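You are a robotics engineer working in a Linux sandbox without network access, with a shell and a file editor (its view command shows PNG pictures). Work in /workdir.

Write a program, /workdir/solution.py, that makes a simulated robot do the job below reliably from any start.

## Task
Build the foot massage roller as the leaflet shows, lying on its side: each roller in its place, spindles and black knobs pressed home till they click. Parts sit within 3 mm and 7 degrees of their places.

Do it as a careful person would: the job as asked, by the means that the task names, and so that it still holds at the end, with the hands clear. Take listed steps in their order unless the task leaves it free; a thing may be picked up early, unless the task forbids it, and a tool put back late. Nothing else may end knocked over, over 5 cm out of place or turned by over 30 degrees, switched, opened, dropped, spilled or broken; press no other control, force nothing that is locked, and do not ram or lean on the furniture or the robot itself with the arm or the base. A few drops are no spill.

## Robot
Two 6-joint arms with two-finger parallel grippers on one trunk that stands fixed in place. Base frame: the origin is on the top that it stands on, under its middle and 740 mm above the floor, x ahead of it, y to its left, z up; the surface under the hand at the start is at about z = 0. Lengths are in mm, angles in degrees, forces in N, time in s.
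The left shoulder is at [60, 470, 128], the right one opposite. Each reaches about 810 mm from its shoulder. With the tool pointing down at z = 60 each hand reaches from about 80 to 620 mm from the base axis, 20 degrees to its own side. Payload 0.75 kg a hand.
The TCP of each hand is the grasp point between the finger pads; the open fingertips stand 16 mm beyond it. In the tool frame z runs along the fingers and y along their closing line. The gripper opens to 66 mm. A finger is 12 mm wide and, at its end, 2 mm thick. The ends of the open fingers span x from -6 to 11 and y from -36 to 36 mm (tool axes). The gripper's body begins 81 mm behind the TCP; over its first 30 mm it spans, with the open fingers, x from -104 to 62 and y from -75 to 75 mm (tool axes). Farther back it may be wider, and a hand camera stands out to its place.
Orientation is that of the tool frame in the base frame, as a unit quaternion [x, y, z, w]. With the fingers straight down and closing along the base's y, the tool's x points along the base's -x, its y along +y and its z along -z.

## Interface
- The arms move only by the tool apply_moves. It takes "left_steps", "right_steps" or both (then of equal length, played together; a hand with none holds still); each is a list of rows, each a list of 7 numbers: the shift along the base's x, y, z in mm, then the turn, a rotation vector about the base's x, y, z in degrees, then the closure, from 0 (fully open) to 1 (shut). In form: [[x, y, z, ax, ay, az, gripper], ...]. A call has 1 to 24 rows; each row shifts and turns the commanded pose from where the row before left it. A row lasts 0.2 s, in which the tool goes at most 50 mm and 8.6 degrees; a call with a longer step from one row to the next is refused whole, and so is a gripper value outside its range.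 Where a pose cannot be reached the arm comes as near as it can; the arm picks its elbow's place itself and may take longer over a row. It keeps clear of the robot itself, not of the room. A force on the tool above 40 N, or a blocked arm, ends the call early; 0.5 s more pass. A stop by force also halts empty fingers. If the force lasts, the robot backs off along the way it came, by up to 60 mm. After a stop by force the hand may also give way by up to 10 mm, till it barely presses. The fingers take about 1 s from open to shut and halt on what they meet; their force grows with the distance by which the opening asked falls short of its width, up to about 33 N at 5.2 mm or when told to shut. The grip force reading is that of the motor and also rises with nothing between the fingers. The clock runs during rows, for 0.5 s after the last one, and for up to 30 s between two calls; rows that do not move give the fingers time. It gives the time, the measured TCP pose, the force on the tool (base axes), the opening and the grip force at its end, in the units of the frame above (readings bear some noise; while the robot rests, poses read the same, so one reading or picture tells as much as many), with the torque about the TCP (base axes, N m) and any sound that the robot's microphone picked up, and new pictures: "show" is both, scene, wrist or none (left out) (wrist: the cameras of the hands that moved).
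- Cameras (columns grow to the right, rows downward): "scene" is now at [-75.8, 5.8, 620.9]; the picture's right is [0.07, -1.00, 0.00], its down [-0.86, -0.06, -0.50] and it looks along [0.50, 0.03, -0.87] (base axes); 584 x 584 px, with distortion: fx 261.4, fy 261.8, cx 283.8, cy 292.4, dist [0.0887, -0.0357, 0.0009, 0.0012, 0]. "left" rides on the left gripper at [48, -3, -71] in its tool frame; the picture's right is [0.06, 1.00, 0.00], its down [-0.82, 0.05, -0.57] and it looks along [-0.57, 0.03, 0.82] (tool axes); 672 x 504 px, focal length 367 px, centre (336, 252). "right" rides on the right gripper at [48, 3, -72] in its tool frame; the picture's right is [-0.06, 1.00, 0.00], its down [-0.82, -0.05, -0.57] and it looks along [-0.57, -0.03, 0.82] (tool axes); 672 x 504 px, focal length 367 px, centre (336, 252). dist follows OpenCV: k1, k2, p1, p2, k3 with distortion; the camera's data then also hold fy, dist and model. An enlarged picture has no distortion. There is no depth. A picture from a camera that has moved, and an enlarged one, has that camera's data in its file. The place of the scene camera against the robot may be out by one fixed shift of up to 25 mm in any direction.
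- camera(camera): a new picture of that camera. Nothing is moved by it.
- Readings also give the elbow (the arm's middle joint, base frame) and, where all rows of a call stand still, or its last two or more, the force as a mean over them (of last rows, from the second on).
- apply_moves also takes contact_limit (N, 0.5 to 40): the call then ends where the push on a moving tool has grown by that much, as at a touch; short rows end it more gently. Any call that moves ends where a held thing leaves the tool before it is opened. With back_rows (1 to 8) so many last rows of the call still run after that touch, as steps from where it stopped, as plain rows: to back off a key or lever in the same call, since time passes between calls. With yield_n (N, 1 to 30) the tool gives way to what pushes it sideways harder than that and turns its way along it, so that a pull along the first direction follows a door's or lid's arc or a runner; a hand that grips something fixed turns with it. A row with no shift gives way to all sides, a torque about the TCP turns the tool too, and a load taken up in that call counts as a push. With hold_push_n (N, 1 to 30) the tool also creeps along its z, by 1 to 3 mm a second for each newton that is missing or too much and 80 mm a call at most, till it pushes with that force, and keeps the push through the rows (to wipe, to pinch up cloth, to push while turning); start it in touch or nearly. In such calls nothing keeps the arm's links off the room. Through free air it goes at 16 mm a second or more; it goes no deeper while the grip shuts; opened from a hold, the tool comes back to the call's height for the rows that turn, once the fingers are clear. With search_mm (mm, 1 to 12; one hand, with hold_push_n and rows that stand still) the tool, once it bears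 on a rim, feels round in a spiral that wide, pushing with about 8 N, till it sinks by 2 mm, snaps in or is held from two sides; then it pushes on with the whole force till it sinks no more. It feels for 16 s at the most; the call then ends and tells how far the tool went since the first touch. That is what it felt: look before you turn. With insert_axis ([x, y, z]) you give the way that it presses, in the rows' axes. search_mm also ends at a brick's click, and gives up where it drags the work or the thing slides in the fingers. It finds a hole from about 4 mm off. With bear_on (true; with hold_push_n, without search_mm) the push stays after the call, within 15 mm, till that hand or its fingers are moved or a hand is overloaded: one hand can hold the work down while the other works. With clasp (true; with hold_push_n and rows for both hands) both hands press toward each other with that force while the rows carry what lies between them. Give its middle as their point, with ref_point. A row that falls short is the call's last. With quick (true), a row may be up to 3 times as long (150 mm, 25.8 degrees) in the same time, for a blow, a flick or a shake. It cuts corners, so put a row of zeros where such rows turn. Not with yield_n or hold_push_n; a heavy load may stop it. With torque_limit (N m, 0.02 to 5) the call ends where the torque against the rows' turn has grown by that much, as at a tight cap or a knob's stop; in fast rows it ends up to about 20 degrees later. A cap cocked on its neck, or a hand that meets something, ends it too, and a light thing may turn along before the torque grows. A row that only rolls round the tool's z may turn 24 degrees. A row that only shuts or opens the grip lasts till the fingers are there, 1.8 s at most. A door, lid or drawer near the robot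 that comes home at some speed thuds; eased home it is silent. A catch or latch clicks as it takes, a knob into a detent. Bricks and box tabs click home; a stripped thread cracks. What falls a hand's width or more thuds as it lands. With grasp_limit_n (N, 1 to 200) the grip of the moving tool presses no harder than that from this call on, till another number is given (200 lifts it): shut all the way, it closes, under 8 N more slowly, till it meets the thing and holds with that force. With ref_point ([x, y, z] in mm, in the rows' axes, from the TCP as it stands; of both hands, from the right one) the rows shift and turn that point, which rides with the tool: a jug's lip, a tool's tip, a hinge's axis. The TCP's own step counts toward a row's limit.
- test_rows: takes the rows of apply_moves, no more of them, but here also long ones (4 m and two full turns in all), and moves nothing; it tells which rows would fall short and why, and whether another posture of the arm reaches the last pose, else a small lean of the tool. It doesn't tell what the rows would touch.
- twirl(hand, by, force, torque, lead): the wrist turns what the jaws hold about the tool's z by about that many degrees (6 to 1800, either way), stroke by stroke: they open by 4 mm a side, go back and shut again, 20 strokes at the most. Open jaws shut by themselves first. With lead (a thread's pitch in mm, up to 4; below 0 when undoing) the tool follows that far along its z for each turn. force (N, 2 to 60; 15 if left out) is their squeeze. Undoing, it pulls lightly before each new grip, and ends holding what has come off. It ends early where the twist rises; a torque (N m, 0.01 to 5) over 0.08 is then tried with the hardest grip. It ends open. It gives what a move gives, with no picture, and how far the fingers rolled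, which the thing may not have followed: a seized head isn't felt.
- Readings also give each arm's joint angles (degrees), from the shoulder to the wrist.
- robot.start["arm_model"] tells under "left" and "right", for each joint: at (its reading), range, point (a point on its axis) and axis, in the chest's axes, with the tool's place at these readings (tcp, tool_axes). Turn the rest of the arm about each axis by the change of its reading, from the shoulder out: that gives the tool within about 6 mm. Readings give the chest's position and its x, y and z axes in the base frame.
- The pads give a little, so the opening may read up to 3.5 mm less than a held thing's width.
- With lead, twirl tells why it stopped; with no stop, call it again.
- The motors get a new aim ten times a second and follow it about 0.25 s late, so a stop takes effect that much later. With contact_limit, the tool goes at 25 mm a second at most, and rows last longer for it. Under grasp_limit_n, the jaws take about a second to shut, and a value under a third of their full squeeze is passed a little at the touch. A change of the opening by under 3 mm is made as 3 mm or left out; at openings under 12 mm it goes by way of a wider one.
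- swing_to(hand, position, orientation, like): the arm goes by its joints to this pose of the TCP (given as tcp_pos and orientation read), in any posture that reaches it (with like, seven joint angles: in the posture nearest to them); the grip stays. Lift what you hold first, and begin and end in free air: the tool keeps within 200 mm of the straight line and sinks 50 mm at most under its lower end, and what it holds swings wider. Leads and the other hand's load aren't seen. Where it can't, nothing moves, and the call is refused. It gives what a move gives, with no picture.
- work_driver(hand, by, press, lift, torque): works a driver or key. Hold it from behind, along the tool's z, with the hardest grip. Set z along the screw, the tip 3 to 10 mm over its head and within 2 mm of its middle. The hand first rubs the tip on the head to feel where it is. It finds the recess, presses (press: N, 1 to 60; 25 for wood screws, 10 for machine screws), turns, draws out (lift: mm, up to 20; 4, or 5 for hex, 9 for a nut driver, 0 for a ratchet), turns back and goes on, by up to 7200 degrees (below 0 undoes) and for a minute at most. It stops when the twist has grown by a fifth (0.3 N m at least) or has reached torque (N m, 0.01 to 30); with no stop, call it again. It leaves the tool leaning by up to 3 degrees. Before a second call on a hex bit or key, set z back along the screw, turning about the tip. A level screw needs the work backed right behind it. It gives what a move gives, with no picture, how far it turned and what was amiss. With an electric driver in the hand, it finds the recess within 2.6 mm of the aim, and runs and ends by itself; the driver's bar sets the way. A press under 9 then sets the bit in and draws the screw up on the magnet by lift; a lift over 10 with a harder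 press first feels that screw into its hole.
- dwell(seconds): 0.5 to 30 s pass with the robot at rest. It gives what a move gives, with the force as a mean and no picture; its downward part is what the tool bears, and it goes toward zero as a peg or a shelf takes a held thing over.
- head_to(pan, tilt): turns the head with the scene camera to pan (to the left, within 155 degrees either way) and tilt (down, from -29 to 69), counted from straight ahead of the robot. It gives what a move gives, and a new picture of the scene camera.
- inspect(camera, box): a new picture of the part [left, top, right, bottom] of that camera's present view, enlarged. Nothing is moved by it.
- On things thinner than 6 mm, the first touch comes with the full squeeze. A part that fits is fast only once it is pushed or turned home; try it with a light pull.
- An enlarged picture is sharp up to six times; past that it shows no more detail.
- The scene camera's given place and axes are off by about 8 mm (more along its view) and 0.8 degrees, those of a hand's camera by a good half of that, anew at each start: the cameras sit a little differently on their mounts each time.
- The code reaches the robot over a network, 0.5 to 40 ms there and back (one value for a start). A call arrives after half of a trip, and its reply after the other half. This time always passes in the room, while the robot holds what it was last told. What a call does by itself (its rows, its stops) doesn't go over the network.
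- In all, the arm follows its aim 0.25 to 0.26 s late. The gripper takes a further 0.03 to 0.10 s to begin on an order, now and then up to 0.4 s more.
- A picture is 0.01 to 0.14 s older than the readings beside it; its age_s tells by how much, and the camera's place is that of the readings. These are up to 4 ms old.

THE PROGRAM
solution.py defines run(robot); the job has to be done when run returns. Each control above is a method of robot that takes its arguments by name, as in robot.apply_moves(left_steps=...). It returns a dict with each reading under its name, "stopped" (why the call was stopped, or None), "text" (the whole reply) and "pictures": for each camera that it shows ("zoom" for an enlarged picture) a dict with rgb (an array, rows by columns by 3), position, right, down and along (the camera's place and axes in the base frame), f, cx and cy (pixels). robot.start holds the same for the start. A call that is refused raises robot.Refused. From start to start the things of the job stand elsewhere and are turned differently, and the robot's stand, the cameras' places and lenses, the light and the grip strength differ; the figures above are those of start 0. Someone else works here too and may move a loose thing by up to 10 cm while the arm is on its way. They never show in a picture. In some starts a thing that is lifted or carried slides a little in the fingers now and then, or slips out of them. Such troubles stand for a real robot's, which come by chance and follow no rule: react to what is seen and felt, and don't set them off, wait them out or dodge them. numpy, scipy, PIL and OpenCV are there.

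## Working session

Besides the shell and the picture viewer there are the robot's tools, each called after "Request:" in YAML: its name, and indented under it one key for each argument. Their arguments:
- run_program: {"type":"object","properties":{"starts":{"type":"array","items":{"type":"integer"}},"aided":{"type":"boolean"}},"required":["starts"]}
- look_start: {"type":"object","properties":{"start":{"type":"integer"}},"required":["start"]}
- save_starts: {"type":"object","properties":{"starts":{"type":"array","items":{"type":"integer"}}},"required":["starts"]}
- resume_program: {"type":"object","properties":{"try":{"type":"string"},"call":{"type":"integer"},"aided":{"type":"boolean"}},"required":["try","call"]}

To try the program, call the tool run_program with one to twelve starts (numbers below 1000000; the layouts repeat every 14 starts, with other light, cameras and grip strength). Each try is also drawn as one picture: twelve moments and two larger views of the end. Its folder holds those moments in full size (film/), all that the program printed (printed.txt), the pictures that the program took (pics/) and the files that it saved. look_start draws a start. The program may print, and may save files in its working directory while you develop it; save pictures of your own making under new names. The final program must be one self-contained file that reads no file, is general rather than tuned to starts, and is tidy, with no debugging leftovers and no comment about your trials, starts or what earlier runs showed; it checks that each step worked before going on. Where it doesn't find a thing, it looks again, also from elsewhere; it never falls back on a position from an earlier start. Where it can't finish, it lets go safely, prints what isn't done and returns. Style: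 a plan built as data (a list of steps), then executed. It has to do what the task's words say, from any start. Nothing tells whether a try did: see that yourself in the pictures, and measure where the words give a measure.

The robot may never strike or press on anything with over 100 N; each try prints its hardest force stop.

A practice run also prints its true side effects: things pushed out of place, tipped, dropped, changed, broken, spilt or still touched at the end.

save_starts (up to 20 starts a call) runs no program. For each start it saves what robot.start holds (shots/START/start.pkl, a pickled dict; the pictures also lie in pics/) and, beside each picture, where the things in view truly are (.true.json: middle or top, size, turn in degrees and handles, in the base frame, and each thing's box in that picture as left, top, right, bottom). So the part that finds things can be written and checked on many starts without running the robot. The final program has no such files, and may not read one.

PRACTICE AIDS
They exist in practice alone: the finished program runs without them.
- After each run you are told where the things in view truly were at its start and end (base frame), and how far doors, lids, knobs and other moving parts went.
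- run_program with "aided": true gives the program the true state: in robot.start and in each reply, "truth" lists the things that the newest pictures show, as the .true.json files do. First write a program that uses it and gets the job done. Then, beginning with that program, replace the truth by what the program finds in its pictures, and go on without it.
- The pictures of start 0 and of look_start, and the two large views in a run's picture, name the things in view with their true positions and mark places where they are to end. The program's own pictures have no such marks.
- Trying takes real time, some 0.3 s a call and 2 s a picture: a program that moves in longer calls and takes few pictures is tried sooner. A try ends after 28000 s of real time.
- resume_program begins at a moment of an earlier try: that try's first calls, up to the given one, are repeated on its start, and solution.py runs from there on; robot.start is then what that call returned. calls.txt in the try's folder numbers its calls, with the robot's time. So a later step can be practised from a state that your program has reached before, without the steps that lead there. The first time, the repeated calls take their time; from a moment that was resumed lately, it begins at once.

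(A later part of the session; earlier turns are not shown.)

View /workdir/dev/m1.png

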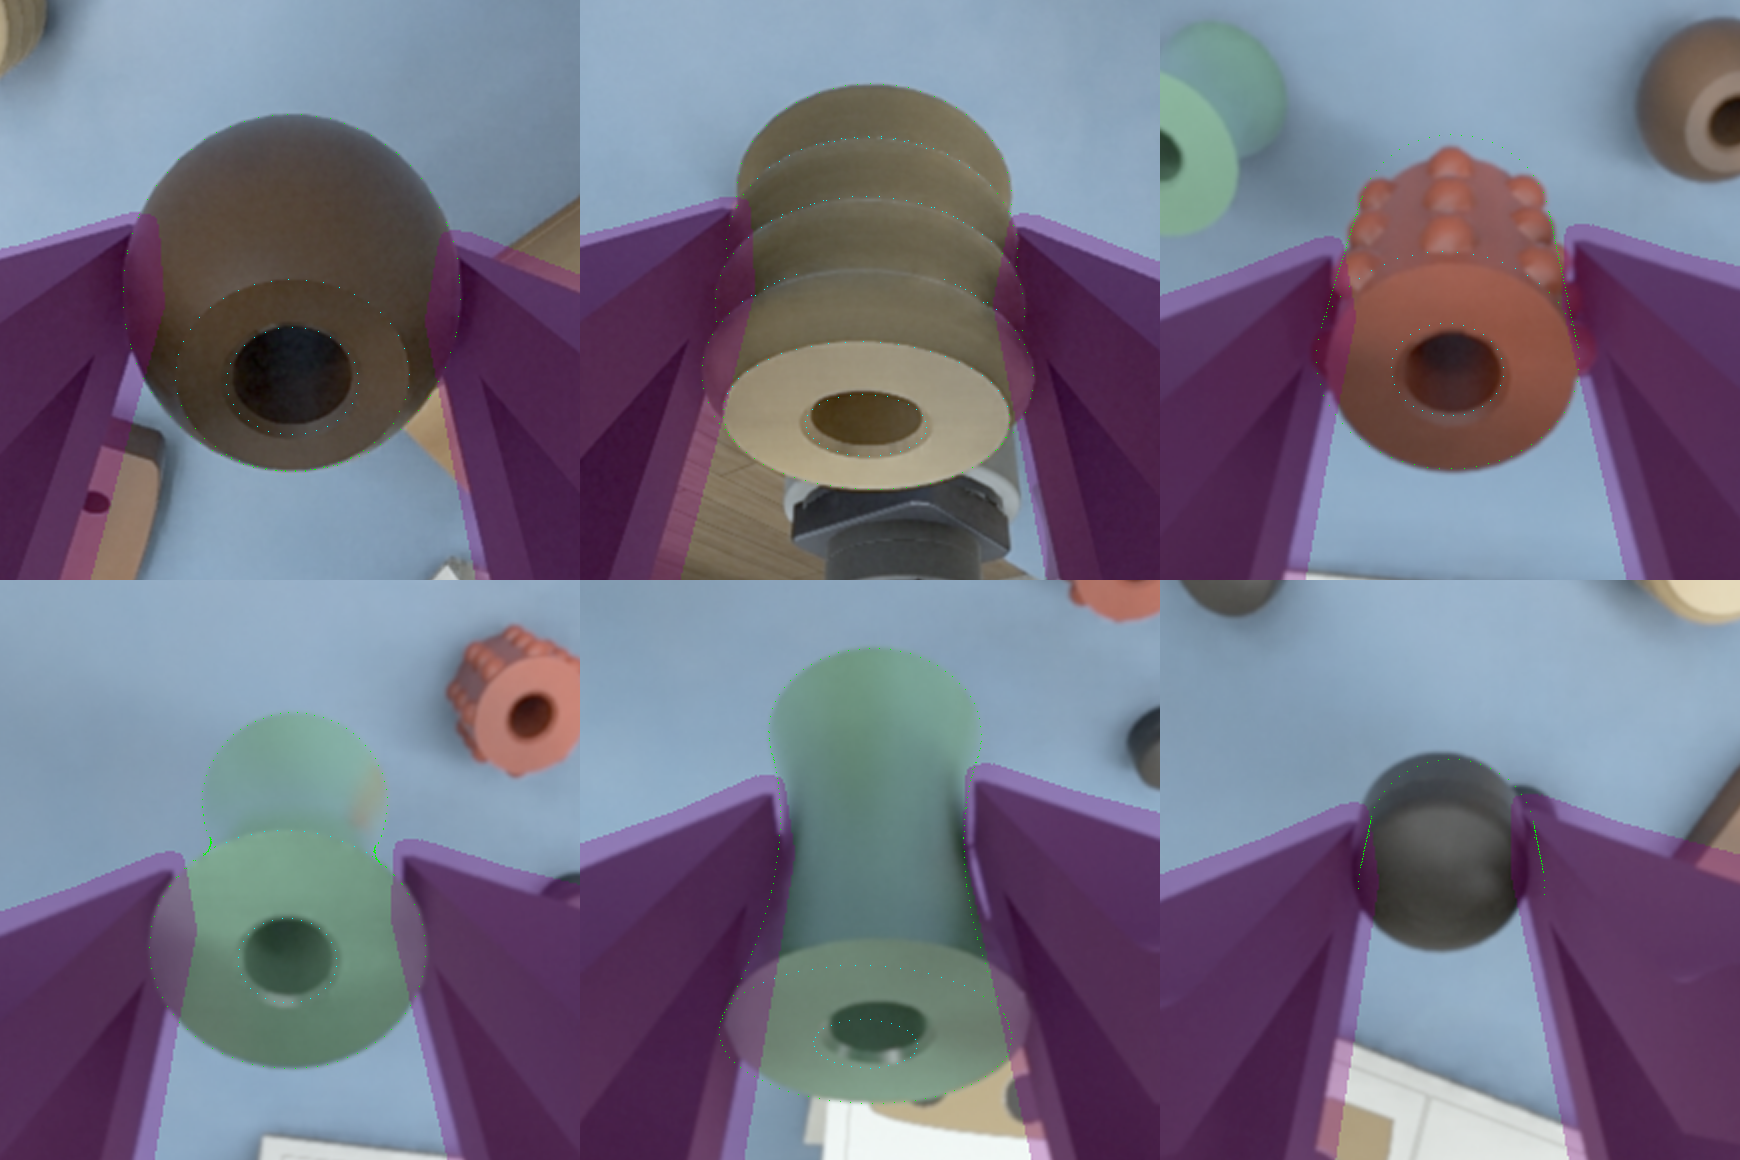

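View /workdir/dev/m2.png

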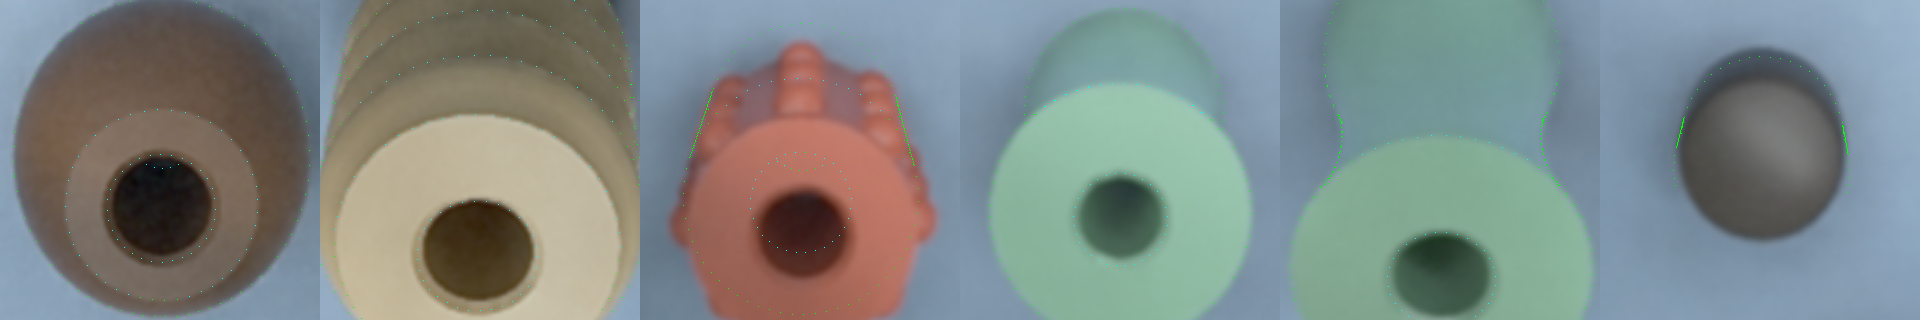

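```bash
cd /workdir && wc -l dev/src/* && cat dev/src/00_head.py dev/src/10_shapes.py
```

```text
   93 dev/src/00_head.py
  188 dev/src/10_shapes.py
  236 dev/src/20_views.py
  223 dev/src/30_arm.py
  187 dev/src/40_survey.py
   82 dev/src/50_routes.py
  125 dev/src/60_calibration.py
 1134 total
"""Builds the foot massage roller on its dark cheek, in the order of the leaflet.

Lengths are in mm. Poses are 4 x 4 matrices in the base frame. A twist is a shift
(mm) followed by a rotation vector (rad).
"""
import itertools
from collections import namedtuple

import cv2
import numpy as np
from scipy.spatial.transform import Rotation

DEG = np.pi / 180


class Setback(Exception):
    """An attempt at a step went wrong; the step may be tried again."""


# ---------------------------------------------------------------- geometry

def shift(x=0.0, y=0.0, z=0.0):
    pose = np.eye(4)
    pose[:3, 3] = x, y, z
    return pose


def turn(axis, degrees):
    i, j = {"x": (1, 2), "y": (2, 0), "z": (0, 1)}[axis]
    pose = np.eye(4)
    pose[i, i] = pose[j, j] = np.cos(degrees * DEG)
    pose[j, i] = np.sin(degrees * DEG)
    pose[i, j] = -pose[j, i]
    return pose


def frame(rotation, position):
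    pose = shift(*position)
    pose[:3, :3] = rotation
    return pose


def inverse(pose):
    return frame(pose[:3, :3].T, -pose[:3, 3] @ pose[:3, :3])


def carry(pose, points):
    return np.asarray(points, float) @ pose[:3, :3].T + pose[:3, 3]


def screw(twist, pivot=np.zeros(3)):
    """The motion that turns about the pivot and shifts it."""
    rotation = Rotation.from_rotvec(twist[3:]).as_matrix()
    return frame(rotation, pivot + twist[:3] - rotation @ pivot)


def twist_between(start, goal):
    rotation = Rotation.from_matrix(goal[:3, :3] @ start[:3, :3].T)
    return np.r_[goal[:3, 3] - start[:3, 3], rotation.as_rotvec()]


def about(twists, old, new):
    """Twists (columns) about one pivot, told about another."""
    return np.vstack([twists[:3] + np.cross(twists[3:].T, new - old).T, twists[3:]])


def sigmas(shifts, degrees):
    """A twist's worth of tolerances or uncertainties."""
    return np.r_[np.ones(3) * shifts, np.ones(3) * degrees * DEG]


def unit(vectors):
    return vectors / np.maximum(np.linalg.norm(vectors, axis=-1, keepdims=True), 1e-9)


def span(low, high, step):
    return np.linspace(low, high, max(2, int(np.ceil(abs(high - low) / step)) + 1))


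def grid(*axes):
    return np.stack(np.meshgrid(*axes, indexing="ij"), -1).reshape(-1, len(axes))


def ring(radius, z, step):
    """Points round a level circle, and their outward directions."""
    angles = span(0, 2 * np.pi, step / max(radius, step))[:-1]
    outward = np.c_[np.cos(angles), np.sin(angles), 0 * angles]
    return outward * radius + [0, 0, z], outward


def ramp(value, low, high):
    return np.clip((value - low) / (high - low), 0, 1)


# ---------------------------------------------------------------- shapes of the parts

class Shape:
    """A solid of one colour, standing on z = 0.

    skin holds points all over it, marks the middles of its bores, and creases the
    points, outward directions and upward senses of its sharp level edges.
    """

    def __init__(self, colour, skin, creases, marks):
        self.colour, self.skin, self.marks = colour, skin, np.array(marks, float).reshape(-1, 3)
        self.low, self.high = skin.min(0), skin.max(0)
        self.height = self.high[2]
        self.middle = np.array([0, 0, self.height / 2])
        self.crease_points, self.crease_outward = map(np.vstack, zip(*creases))

    def edges(self, eye):
        """Points on the edges that an eye may see, with their normals across the view."""
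        along = np.cross([0, 0, 1], self.crease_outward)
        normals = unit(np.cross(along, self.crease_points - eye))
        upper = np.where(self.crease_points[:, 2:] > self.height / 2, 1, -1)
        away = self.crease_outward + upper * [0, 0, 1]
        return self.crease_points, normals * np.sign((normals * away).sum(1, keepdims=True))


class Turned(Shape):
    """A solid of revolution: profile lists (z, radius); bumps may stand out from it."""

    def __init__(self, colour, profile, bore=0.0, mouth=0.0, through=True, bumps=0.0):
        self.z, self.radius = np.array(profile, float).T
        self.bore = bore if through else 0.0
        height = self.z[-1]
        creases = [ring(self.radius_at(z), z, 1.5) for z in ([0, height] if through else [0])]
        for z in ([0, height] if through else [0]) if bore else []:
            points, outward = ring(mouth, z, 1.2)
            creases.append((points, -outward))
        circles = [(self.radius_at(z) + bumps, z) for z in span(0, height, 1.5)]
        circles += [(r, height) for r in span(0, self.radius[-1], 1.5)]
        circles += [(r, 0) for r in span(0, self.radius[0], 1.5)]
        skin = np.vstack([ring(r, z, 1.5)[0] for r, z in circles])
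        super().__init__(colour, skin, creases, [0, 0, height])
        z = span(0.4, height - 0.4, height / 44)[:, None, None]
        outward = ring(1, 0, 5 * DEG)[1]
        slope = (self.radius_at(z + 0.2) - self.radius_at(z - 0.2)) / 0.4
        self.wall = outward * self.radius_at(z) + z * [0, 0, 1]
        self.wall_normals = unit(outward - slope * [0, 0, 1])

    def radius_at(self, z):
        return np.interp(z, self.z, self.radius, left=-1, right=-1)

    def contains(self, points):
        radius = np.hypot(points[..., 0], points[..., 1])
        return (radius >= self.bore) & (radius < self.radius_at(points[..., 2]))

    def edges(self, eye):
        rays = unit(self.wall - eye)
        facing = (rays * self.wall_normals).sum(-1)
        limb = np.zeros(facing.shape, bool)
        for axis, step in itertools.product((0, 1), (1, -1)):
            beside = np.roll(facing, step, axis)
            limb |= (facing * beside < 0) & (abs(facing) <= np.minimum(abs(beside), 0.15))
        normals = unit(self.wall_normals - rays * facing[..., None])
        crease_points, crease_normals = super().edges(eye)
        return np.vstack([crease_points, self.wall[limb]]), np.vstack([crease_normals, normals[limb]])


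class Board(Shape):
    """A flat board with an anticlockwise outline and round holes."""

    def __init__(self, colour, outline, height, holes=(), mouth=0.0):
        outline = np.array(outline, float)
        self.corner = outline.min(0) - 1
        self.plan = np.zeros(((outline.max(0) - self.corner) * 4 + 5).astype(int)[::-1], np.uint8)
        cv2.fillPoly(self.plan, [np.round((outline - self.corner) * 4).astype(np.int32)], 1)
        creases, sides = [], []
        for a, b in zip(outline, np.roll(outline, -1, 0)):
            line = a + (b - a) * span(0, 1, 1.5 / np.linalg.norm(b - a))[:-1, None]
            outward = np.tile(unit(np.array([b[1] - a[1], a[0] - b[0], 0])), (len(line), 1))
            sides += [np.c_[line, np.full(len(line), z)] for z in span(0, height, 3)]
            creases += [(np.c_[line, np.full(len(line), z)][1::3], outward[1::3]) for z in (0, height)]
        for x, y in holes:
            points, outward = ring(mouth, height, 1.2)
            creases.append((points + [x, y, 0], -outward))
        self.height = height
        faces = grid(*(span(low, high, 1.5) for low, high in zip(outline.min(0), outline.max(0))), [0, height])
        skin = np.vstack(sides + [faces[self.contains(faces)]])
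        super().__init__(colour, skin, creases, [(x, y, height) for x, y in holes])

    def contains(self, points):
        cells = np.round((points[..., :2] - self.corner) * 4).astype(int)
        cells = np.clip(cells, 0, np.array(self.plan.shape[::-1]) - 1)
        return (self.plan[cells[..., 1], cells[..., 0]] > 0) & (points[..., 2] >= 0) & (points[..., 2] <= self.height)


HOLES = [(-75, 0), (-25, 5), (25, 5), (75, 0)]
CHEEK = [(-100, -19), (-98, -31), (-72, -31), (-60, -19), (60, -19), (72, -31), (98, -31), (100, -19)]
CHEEK += [(100 * np.cos(a), 14 + 10 * np.sin(a)) for a in span(0, np.pi, 0.2)]
RACK_SLOTS = [shift(x, 0, 6) for x in (-66, -22, 22, 66)]
BORE = dict(bore=5.6, mouth=6.1)
SHAPES = {
    "dark cheek": Board("dark", CHEEK, 16, HOLES, 5.4),
    "pale cheek": Board("pale", CHEEK, 14, HOLES, 5.7),
    "rack": Board("brown", [(-92, -26), (92, -26), (92, 26), (-92, 26)], 40),
    "spindle": Turned("pale", [(0, 3.5), (1.5, 5), (142.5, 5), (144, 3.5)]),
    "ball roller": Turned("dark", [(z, np.sqrt(18.4 ** 2 - 0.685 * (z - 18) ** 2)) for z in range(37)], **BORE),
    "ribbed roller": Turned("pale", [(z / 2, 14.3 + 2.7 * abs(np.sin(np.pi * z / 18))) for z in range(73)], **BORE),
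    "studded roller": Turned("red", [(0, 14.2), (36, 14.2)], bumps=2.8, **BORE),
    "spool roller": Turned("green", [(z, 13 + 4 * (z / 27 - 1) ** 2) for z in range(55)], **BORE),
    "knob": Turned("black", [(0, 12), (15, 12), (17, 10), (18.3, 7), (19, 3)], bore=5.2, mouth=5.5, through=False),
}


class Thing:
    """A part, or several that are joined, somewhere in the room."""

    def __init__(self, kind, pose, pieces=None):
        self.kind, self.pose, self.shape = kind, pose, SHAPES[kind]
        self.pieces = pieces or [(self.shape, np.eye(4))]

    def at(self, pose):
        return Thing(self.kind, pose, self.pieces)

    @property
    def middle(self):
        return carry(self.pose, self.shape.middle)

    @property
    def upright(self):
        return self.pose[2, 2] > 0.9

    @property
    def solids(self):
        return [(shape, self.pose @ place) for shape, place in self.pieces]

    @property
    def skin(self):
        return np.vstack([carry(pose, shape.skin) for shape, pose in self.solids])


def one_of(things, kind):
    return next((thing for thing in things if thing.kind == kind), None)


def rays_blocked(eye, points, solids, beyond=-1.0):
    """Which rays from the eye meet one of the solids before they are that far past their point."""
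    blocked = np.zeros(len(points), bool)
    for shape, pose in solids:
        origin = carry(inverse(pose), eye)
        rays = carry(inverse(pose), points) - origin
        length = np.linalg.norm(rays, axis=1)
        rays = rays / length[:, None] + 1e-9
        a, b = (shape.low - origin) / rays, (shape.high - origin) / rays
        enter = np.maximum(np.minimum(a, b).max(1), 0)
        leave = np.minimum(np.maximum(a, b).min(1), length + beyond)
        near = np.flatnonzero((enter < leave) & ~blocked)
        steps = np.linspace(enter[near], leave[near], 26)[1:-1]
        blocked[near] = shape.contains(origin + rays[near] * steps[..., None]).any(0)
    return blocked


# ---------------------------------------------------------------- shape of the hand
# The hand's frame has the tool's axes and lies between the very ends of the fingers.

FINGERTIP = shift(3.2, 0, 16)
FINGER_SECTIONS = np.array([  # z, x from, x to, y from, y to (y counted from the pad)
    [-88, -24, 17, 6.5, 27], [-66, -32, 25, 6, 27], [-46, -24, 15, 4, 24],
    [-16, -11.7, 8.3, 1.4, 9], [0, -5.3, 5.3, 0, 2]])
HAND_BLOCKS = [  # rail, its top plate, camera, second camera mount, motor, wrist
    ((-25, 18), (-77, 77), (-117, -89)), ((-41, 28), (-52, 52), (-125, -114)),
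    ((18, 58), (-13, 13), (-118, -89)), ((-122, -40), (-25, 25), (-154, -110)),
    ((-45, 25), (-25, 25), (-160, -116)), ((-38, 32), (-35, 35), (-245, -160))]


def finger_section(z, gap):
    x0, x1, y0, y1 = (np.interp(z, FINGER_SECTIONS[:, 0], FINGER_SECTIONS[:, i]) for i in range(1, 5))
    return (x0, x1), (y0 + gap / 2, y1 + gap / 2), (z, z)


def block_skin(block, step):
    points = grid(*(span(low, high, step) for low, high in block))
    return np.unique(points[np.isclose(points[:, :, None], np.array(block)).any((1, 2))], axis=0)


def hand_skin(gap):
    finger = np.vstack([block_skin(finger_section(z, gap), 7) for z in span(-88, 0, 6)])
    return np.vstack([finger, finger * [1, -1, 1]] + [block_skin(block, 9) for block in HAND_BLOCKS])
```

```bash
cd /workdir && cat dev/src/20_views.py
```

```text
# ---------------------------------------------------------------- pictures

MAT_COLOUR = np.array([95, 125, 155], np.float32)


def given_pose(picture):
    axes = np.c_[picture["right"], picture["down"], picture["along"]]
    return frame(Rotation.from_matrix(axes).as_matrix(), picture["position"])


def colour_masks(image):
    """How well each pixel fits each of the colours on the table, from 0 to 1."""
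    red, green, blue = cv2.split(np.log((image + 6) / (MAT_COLOUR + 6)))
    unlike_mat = np.hypot(red - green, green - blue)
    hue = np.arctan2(green - blue, red - green) / DEG
    light = image.mean(2) / MAT_COLOUR.mean()

    def hues(low, high):
        return ramp(hue, low - 2, low + 2) * (1 - ramp(hue, high - 2, high + 2))

    greyish = hues(5, 80) * (1 - ramp(unlike_mat, 0.42, 0.5))
    masks = {
        "mat": (1 - ramp(unlike_mat, 0.1, 0.18)) * ramp(light, 0.15, 0.25),
        "red": hues(-5, 28) * ramp(unlike_mat, 0.15, 0.35),
        "dark": hues(27, 48) * ramp(unlike_mat, 0.22, 0.4) * (1 - ramp(light, 1.0, 1.3)),
        "pale": hues(48, 80) * ramp(unlike_mat, 0.25, 0.42) * ramp(light, 0.12, 0.25),
        "brown": hues(38, 65) * ramp(unlike_mat, 0.22, 0.4),
        "green": hues(80, 170) * ramp(unlike_mat, 0.1, 0.2),
        "black": greyish * ramp(unlike_mat, 0.08, 0.18) * (1 - ramp(light, 0.65, 0.9)),
        "white": greyish * ramp(unlike_mat, 0.2, 0.28) * ramp(light, 0.95, 1.15)}
    return {name: mask.astype(np.float32) for name, mask in masks.items()}


def sample(image, pixels, outside=0, method=cv2.INTER_LINEAR):
    if not pixels.size:
        return np.zeros(pixels.shape[:-1] + image.shape[2:])
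    table = np.clip(pixels, -9, 9999).astype(np.float32).reshape(len(pixels), -1, 2)
    return cv2.remap(image, table, None, method, borderValue=outside).reshape(pixels.shape[:-1] + image.shape[2:])


def paint_hull(mask, pixels, value, margin=0):
    hull = cv2.convexHull(np.round(np.clip(pixels, -9999, 9999)).astype(np.int32))
    cv2.fillConvexPoly(mask, hull, value)
    cv2.polylines(mask, [hull], True, value, 2 * margin + 1)


def balanced(rgb):
    """The picture with its exposure and colour cast set right by the table's mat."""
    image = rgb.astype(np.float32)
    pixels = cv2.blur(image, (4, 4))[::4, ::4].reshape(-1, 3)
    bluish = pixels[(pixels[:, 2] > 1.1 * pixels[:, 0] + 3) & (pixels[:, 2] > pixels[:, 1]) & (pixels[:, 1] > 45)]
    return image * (MAT_COLOUR / np.median(bluish, 0) if len(bluish) > 100 else 1)


class Lens:
    """A camera without distortion at some pose; hidden marks the pixels that tell nothing."""

    def __init__(self, picture, pose):
        self.pose, self.focal = pose, picture["f"]
        self.centre = np.array([picture["cx"], picture["cy"]]) - 0.5
        self.hidden = np.zeros(picture["rgb"].shape[:2], np.uint8)

    @property
    def eye(self):
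        return self.pose[:3, 3]

    def project(self, points):
        local = (points - self.eye) @ self.pose[:3, :3]
        return local[..., :2] / np.maximum(local[..., 2:], 1e-3) * self.focal + self.centre

    def pixel_rates(self, points, pivot=np.zeros(3)):
        """How the pixels of the points answer a twist about the pivot."""
        local = (points - self.eye) @ self.pose[:3, :3]
        across = self.pose[:3, :2].T - (local[:, :2] / local[:, 2:])[..., None] * self.pose[:3, 2]
        rates = across * (self.focal / local[:, 2])[:, None, None]
        return np.concatenate([rates, np.cross((points - pivot)[:, None], rates)], 2)

    def at_height(self, pixels, z):
        rays = np.c_[(pixels - self.centre) / self.focal, np.ones(len(pixels))] @ self.pose[:3, :3].T
        return self.eye + rays * (self.eye[2] - z) / np.maximum(-rays[:, 2:], 0.05)

    def pixels_per_mm(self, point):
        return self.focal / max((point - self.eye) @ self.pose[:3, 2], 20)

    def shows(self, points):
        return sample(self.hidden, self.project(points), 1, cv2.INTER_NEAREST) == 0

    def hide_fingers(self, hand, gap):
        levels = [-66, -46, -16, 0]
        for side, pair in itertools.product((1, -1), zip(levels, levels[1:])):
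            corners = np.vstack([grid(*finger_section(z, gap)) for z in pair]) * [1, side, 1]
            paint_hull(self.hidden, self.project(carry(hand, corners)), 1, 4)


class View(Lens):
    """A picture, sorted into colours."""

    def __init__(self, picture, pose):
        super().__init__(picture, pose)
        self.image = cv2.GaussianBlur(balanced(picture["rgb"]), (0, 0), 0.7)
        self.masks = colour_masks(cv2.GaussianBlur(self.image, (0, 0), 0.8))
        self.blurred = {}

    def mask(self, colour, blur):
        """The colour's mask, blurred, and undecided where the picture tells nothing."""
        if (colour, blur) not in self.blurred:
            mask = np.where(self.hidden, np.float32(0.3), self.masks[colour])
            self.blurred[colour, blur] = cv2.GaussianBlur(mask, (0, 0), blur)
        return self.blurred[colour, blur]


# ---------------------------------------------------------------- fitting a thing to a picture

Outline = namedtuple("Outline", "points normals colours rim")


class Fit(namedtuple("Fit", "thing edges colour share")):
    """A thing as a picture shows it: how well its edges and colours fit, and what share of it is in sight."""

    @property
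    def merit(self):
        return (self.edges + self.colour) / 2 * ramp(self.share, 0.08, 0.2)


def outline_of(thing, view, others, most=450):
    """The thing's edges that nothing stands in front of; rim marks those where its colour ends."""
    solids, parts = thing.solids, []
    for shape, pose in solids:
        points, normals = shape.edges(carry(inverse(pose), view.eye))
        parts.append((carry(pose, points), normals @ pose[:3, :3].T, np.full(len(points), shape.colour)))
    points, normals, colours = map(np.concatenate, zip(*parts))
    some = np.random.default_rng(0).permutation(len(points))[:2 * most]
    points, normals, colours = points[some], normals[some], colours[some]
    solids = solids + [solid for other in others for solid in other.solids]
    some = ~rays_blocked(view.eye, points + 0.3 * normals, solids, -1.5)
    points, normals, colours = points[some], normals[some], colours[some]
    rim = np.ones(len(points), bool)
    for colour in set(colours):
        own = colours == colour
        alike = [solid for solid in solids if solid[0].colour == colour]
        rim[own] = ~rays_blocked(view.eye, points[own] + 2 * normals[own], alike, 300)
    return Outline(points, normals, colours, rim)


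def colour_scores(view, outline, twists, pivot, blur):
    """For each twist of an outline: is there its colour inside it, and none outside?"""
    rotations = Rotation.from_rotvec(twists[:, 3:]).as_matrix().transpose(0, 2, 1)
    scale = view.pixels_per_mm(pivot)
    chosen = np.flatnonzero(outline.rim)[:120]
    scores = np.zeros(len(twists))
    for colour in set(outline.colours[chosen]):
        own = chosen[outline.colours[chosen] == colour]
        for offset, weight in ((-np.clip(2 * blur / scale, 1.2, 4), 1), (max(2 * blur / scale, 1.2), -0.6)):
            points = (outline.points[own] + offset * outline.normals[own] - pivot) @ rotations
            pixels = view.project(points + pivot + twists[:, None, :3])
            scores += weight * sample(view.mask(colour, blur), pixels, 0.3).sum(1)
    return scores / max(len(chosen), 1)


def search_colours(view, thing, spread, others, tries=300):
    """Finds the thing by its colours. The columns of spread are twists of one standard deviation."""
    random = np.random.default_rng(1)
    outline, pivot = outline_of(thing, view, others, 200), thing.middle
    if not outline.rim.any():
        return thing
    rates = view.pixel_rates(outline.points[:40], pivot) @ spread
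    best, scatter = np.zeros(spread.shape[1]), np.eye(spread.shape[1])
    for _ in range(10):
        width = np.sqrt(np.median(((rates @ scatter) ** 2).sum((1, 2))))
        if width < 1.5:
            break
        samples = np.vstack([best, best + random.standard_normal((tries, len(best))) @ scatter.T])
        blur = 2 ** int(np.clip(np.log2(width / 3), 0, 3))
        scores = colour_scores(view, outline, samples @ spread.T, pivot, blur) - 0.004 * (samples ** 2).sum(1)
        leaders = samples[np.argsort(-scores)[:20]]
        best = leaders[0]
        scatter = np.linalg.cholesky(0.6 * np.cov(leaders.T) + 0.1 * scatter @ scatter.T)
    return thing.at(screw(spread @ best, pivot) @ thing.pose)


def nearest_edges(view, outline, reach):
    """Looks across the outline for edges: their distance in pixels, their strength, and the normals."""
    pixels = view.project(outline.points)
    normals = unit(view.project(outline.points + 0.1 * outline.normals) - pixels)
    steps = np.arange(-2 * reach - 3, 2 * reach + 4) / 2
    lines = pixels[:, None] + steps[:, None] * normals[:, None]
    along = normals[:, None, ::-1] * [1, -1]
    profile = sum(sample(view.image, lines + k * along) for k in (-1.5, 0, 1.5)) / 3
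    slope = np.linalg.norm(profile[:, 2:] - profile[:, :-2], axis=2)
    level = np.linalg.norm(profile[:, 1:-1], axis=2) + 40
    peak = (slope[:, 1:-1] >= slope[:, :-2]) & (slope[:, 1:-1] > slope[:, 2:])
    contrast = slope[:, 1:-1] / level[:, 1:-1] * peak
    index = np.argmax(np.sqrt(contrast) * np.exp(-0.5 * (steps[2:-2] / reach) ** 2), 1)
    rows = np.arange(len(pixels))
    before, top, after = (slope[rows, index + k] for k in range(3))
    distance = steps[index + 2] + np.clip(0.25 * (after - before) / (2 * top - before - after + 1e-6), -0.5, 0.5)
    return distance, ramp(contrast[rows, index], 0.008, 0.035), normals


def fit_edges(view, thing, expected, spread, others):
    """Draws the thing's outline onto the picture's edges, held loosely to the expected pose."""
    pivot = expected.middle
    state = np.linalg.lstsq(spread, twist_between(expected.pose @ shift(*thing.shape.middle),
                                                  thing.pose @ shift(*thing.shape.middle)), rcond=None)[0]
    fine = max(0.7, 0.25 * view.pixels_per_mm(pivot))
    for reach, renew in ((5, True), (4, False), (3, True), (3, False), (2, False), (2, False)):
        moved = expected.at(screw(spread @ state, pivot) @ expected.pose)
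        if renew:
            whole, start = outline_of(moved, view, others), moved.pose
        motion = moved.pose @ inverse(start)
        outline = whole._replace(points=carry(motion, whole.points))
        shown = view.shows(outline.points)
        outline = Outline(*(field[shown] for field in outline))
        if shown.sum() < 15:
            return Fit(expected, 0.0, 0.0, 0.0)
        distance, strength, normals = nearest_edges(view, outline, int(round(reach * max(fine, 1))))
        rates = np.einsum("ni,nij->nj", normals, view.pixel_rates(outline.points, moved.middle)) @ spread
        step = np.zeros(len(state))
        for scale in np.array([2, 1, 0.5, 0.5]) * reach * fine / 2:
            weights = strength / (1 + ((distance - rates @ step) / scale) ** 2) ** 2 / (2 * fine) ** 2
            information = rates.T @ (rates * weights[:, None]) + np.eye(len(state))
            step = np.linalg.solve(information, rates.T @ (weights * distance) - state)
        state = state + step
    edges = np.mean(strength * np.exp(-0.5 * ((distance - rates @ step) / (1.3 * fine)) ** 2))
    colour = colour_scores(view, outline, np.zeros((1, 6)), moved.middle, 1)[0]
    return Fit(expected.at(screw(spread @ state, pivot) @ expected.pose), edges, colour, shown.mean())


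def track(view, thing, spread, others=()):
    return fit_edges(view, search_colours(view, thing, spread, others), thing, spread, others)


def on_table(mm, degrees):
    return np.diag(sigmas([mm, mm, 0.3], [0.15, 0.15, degrees]))
```

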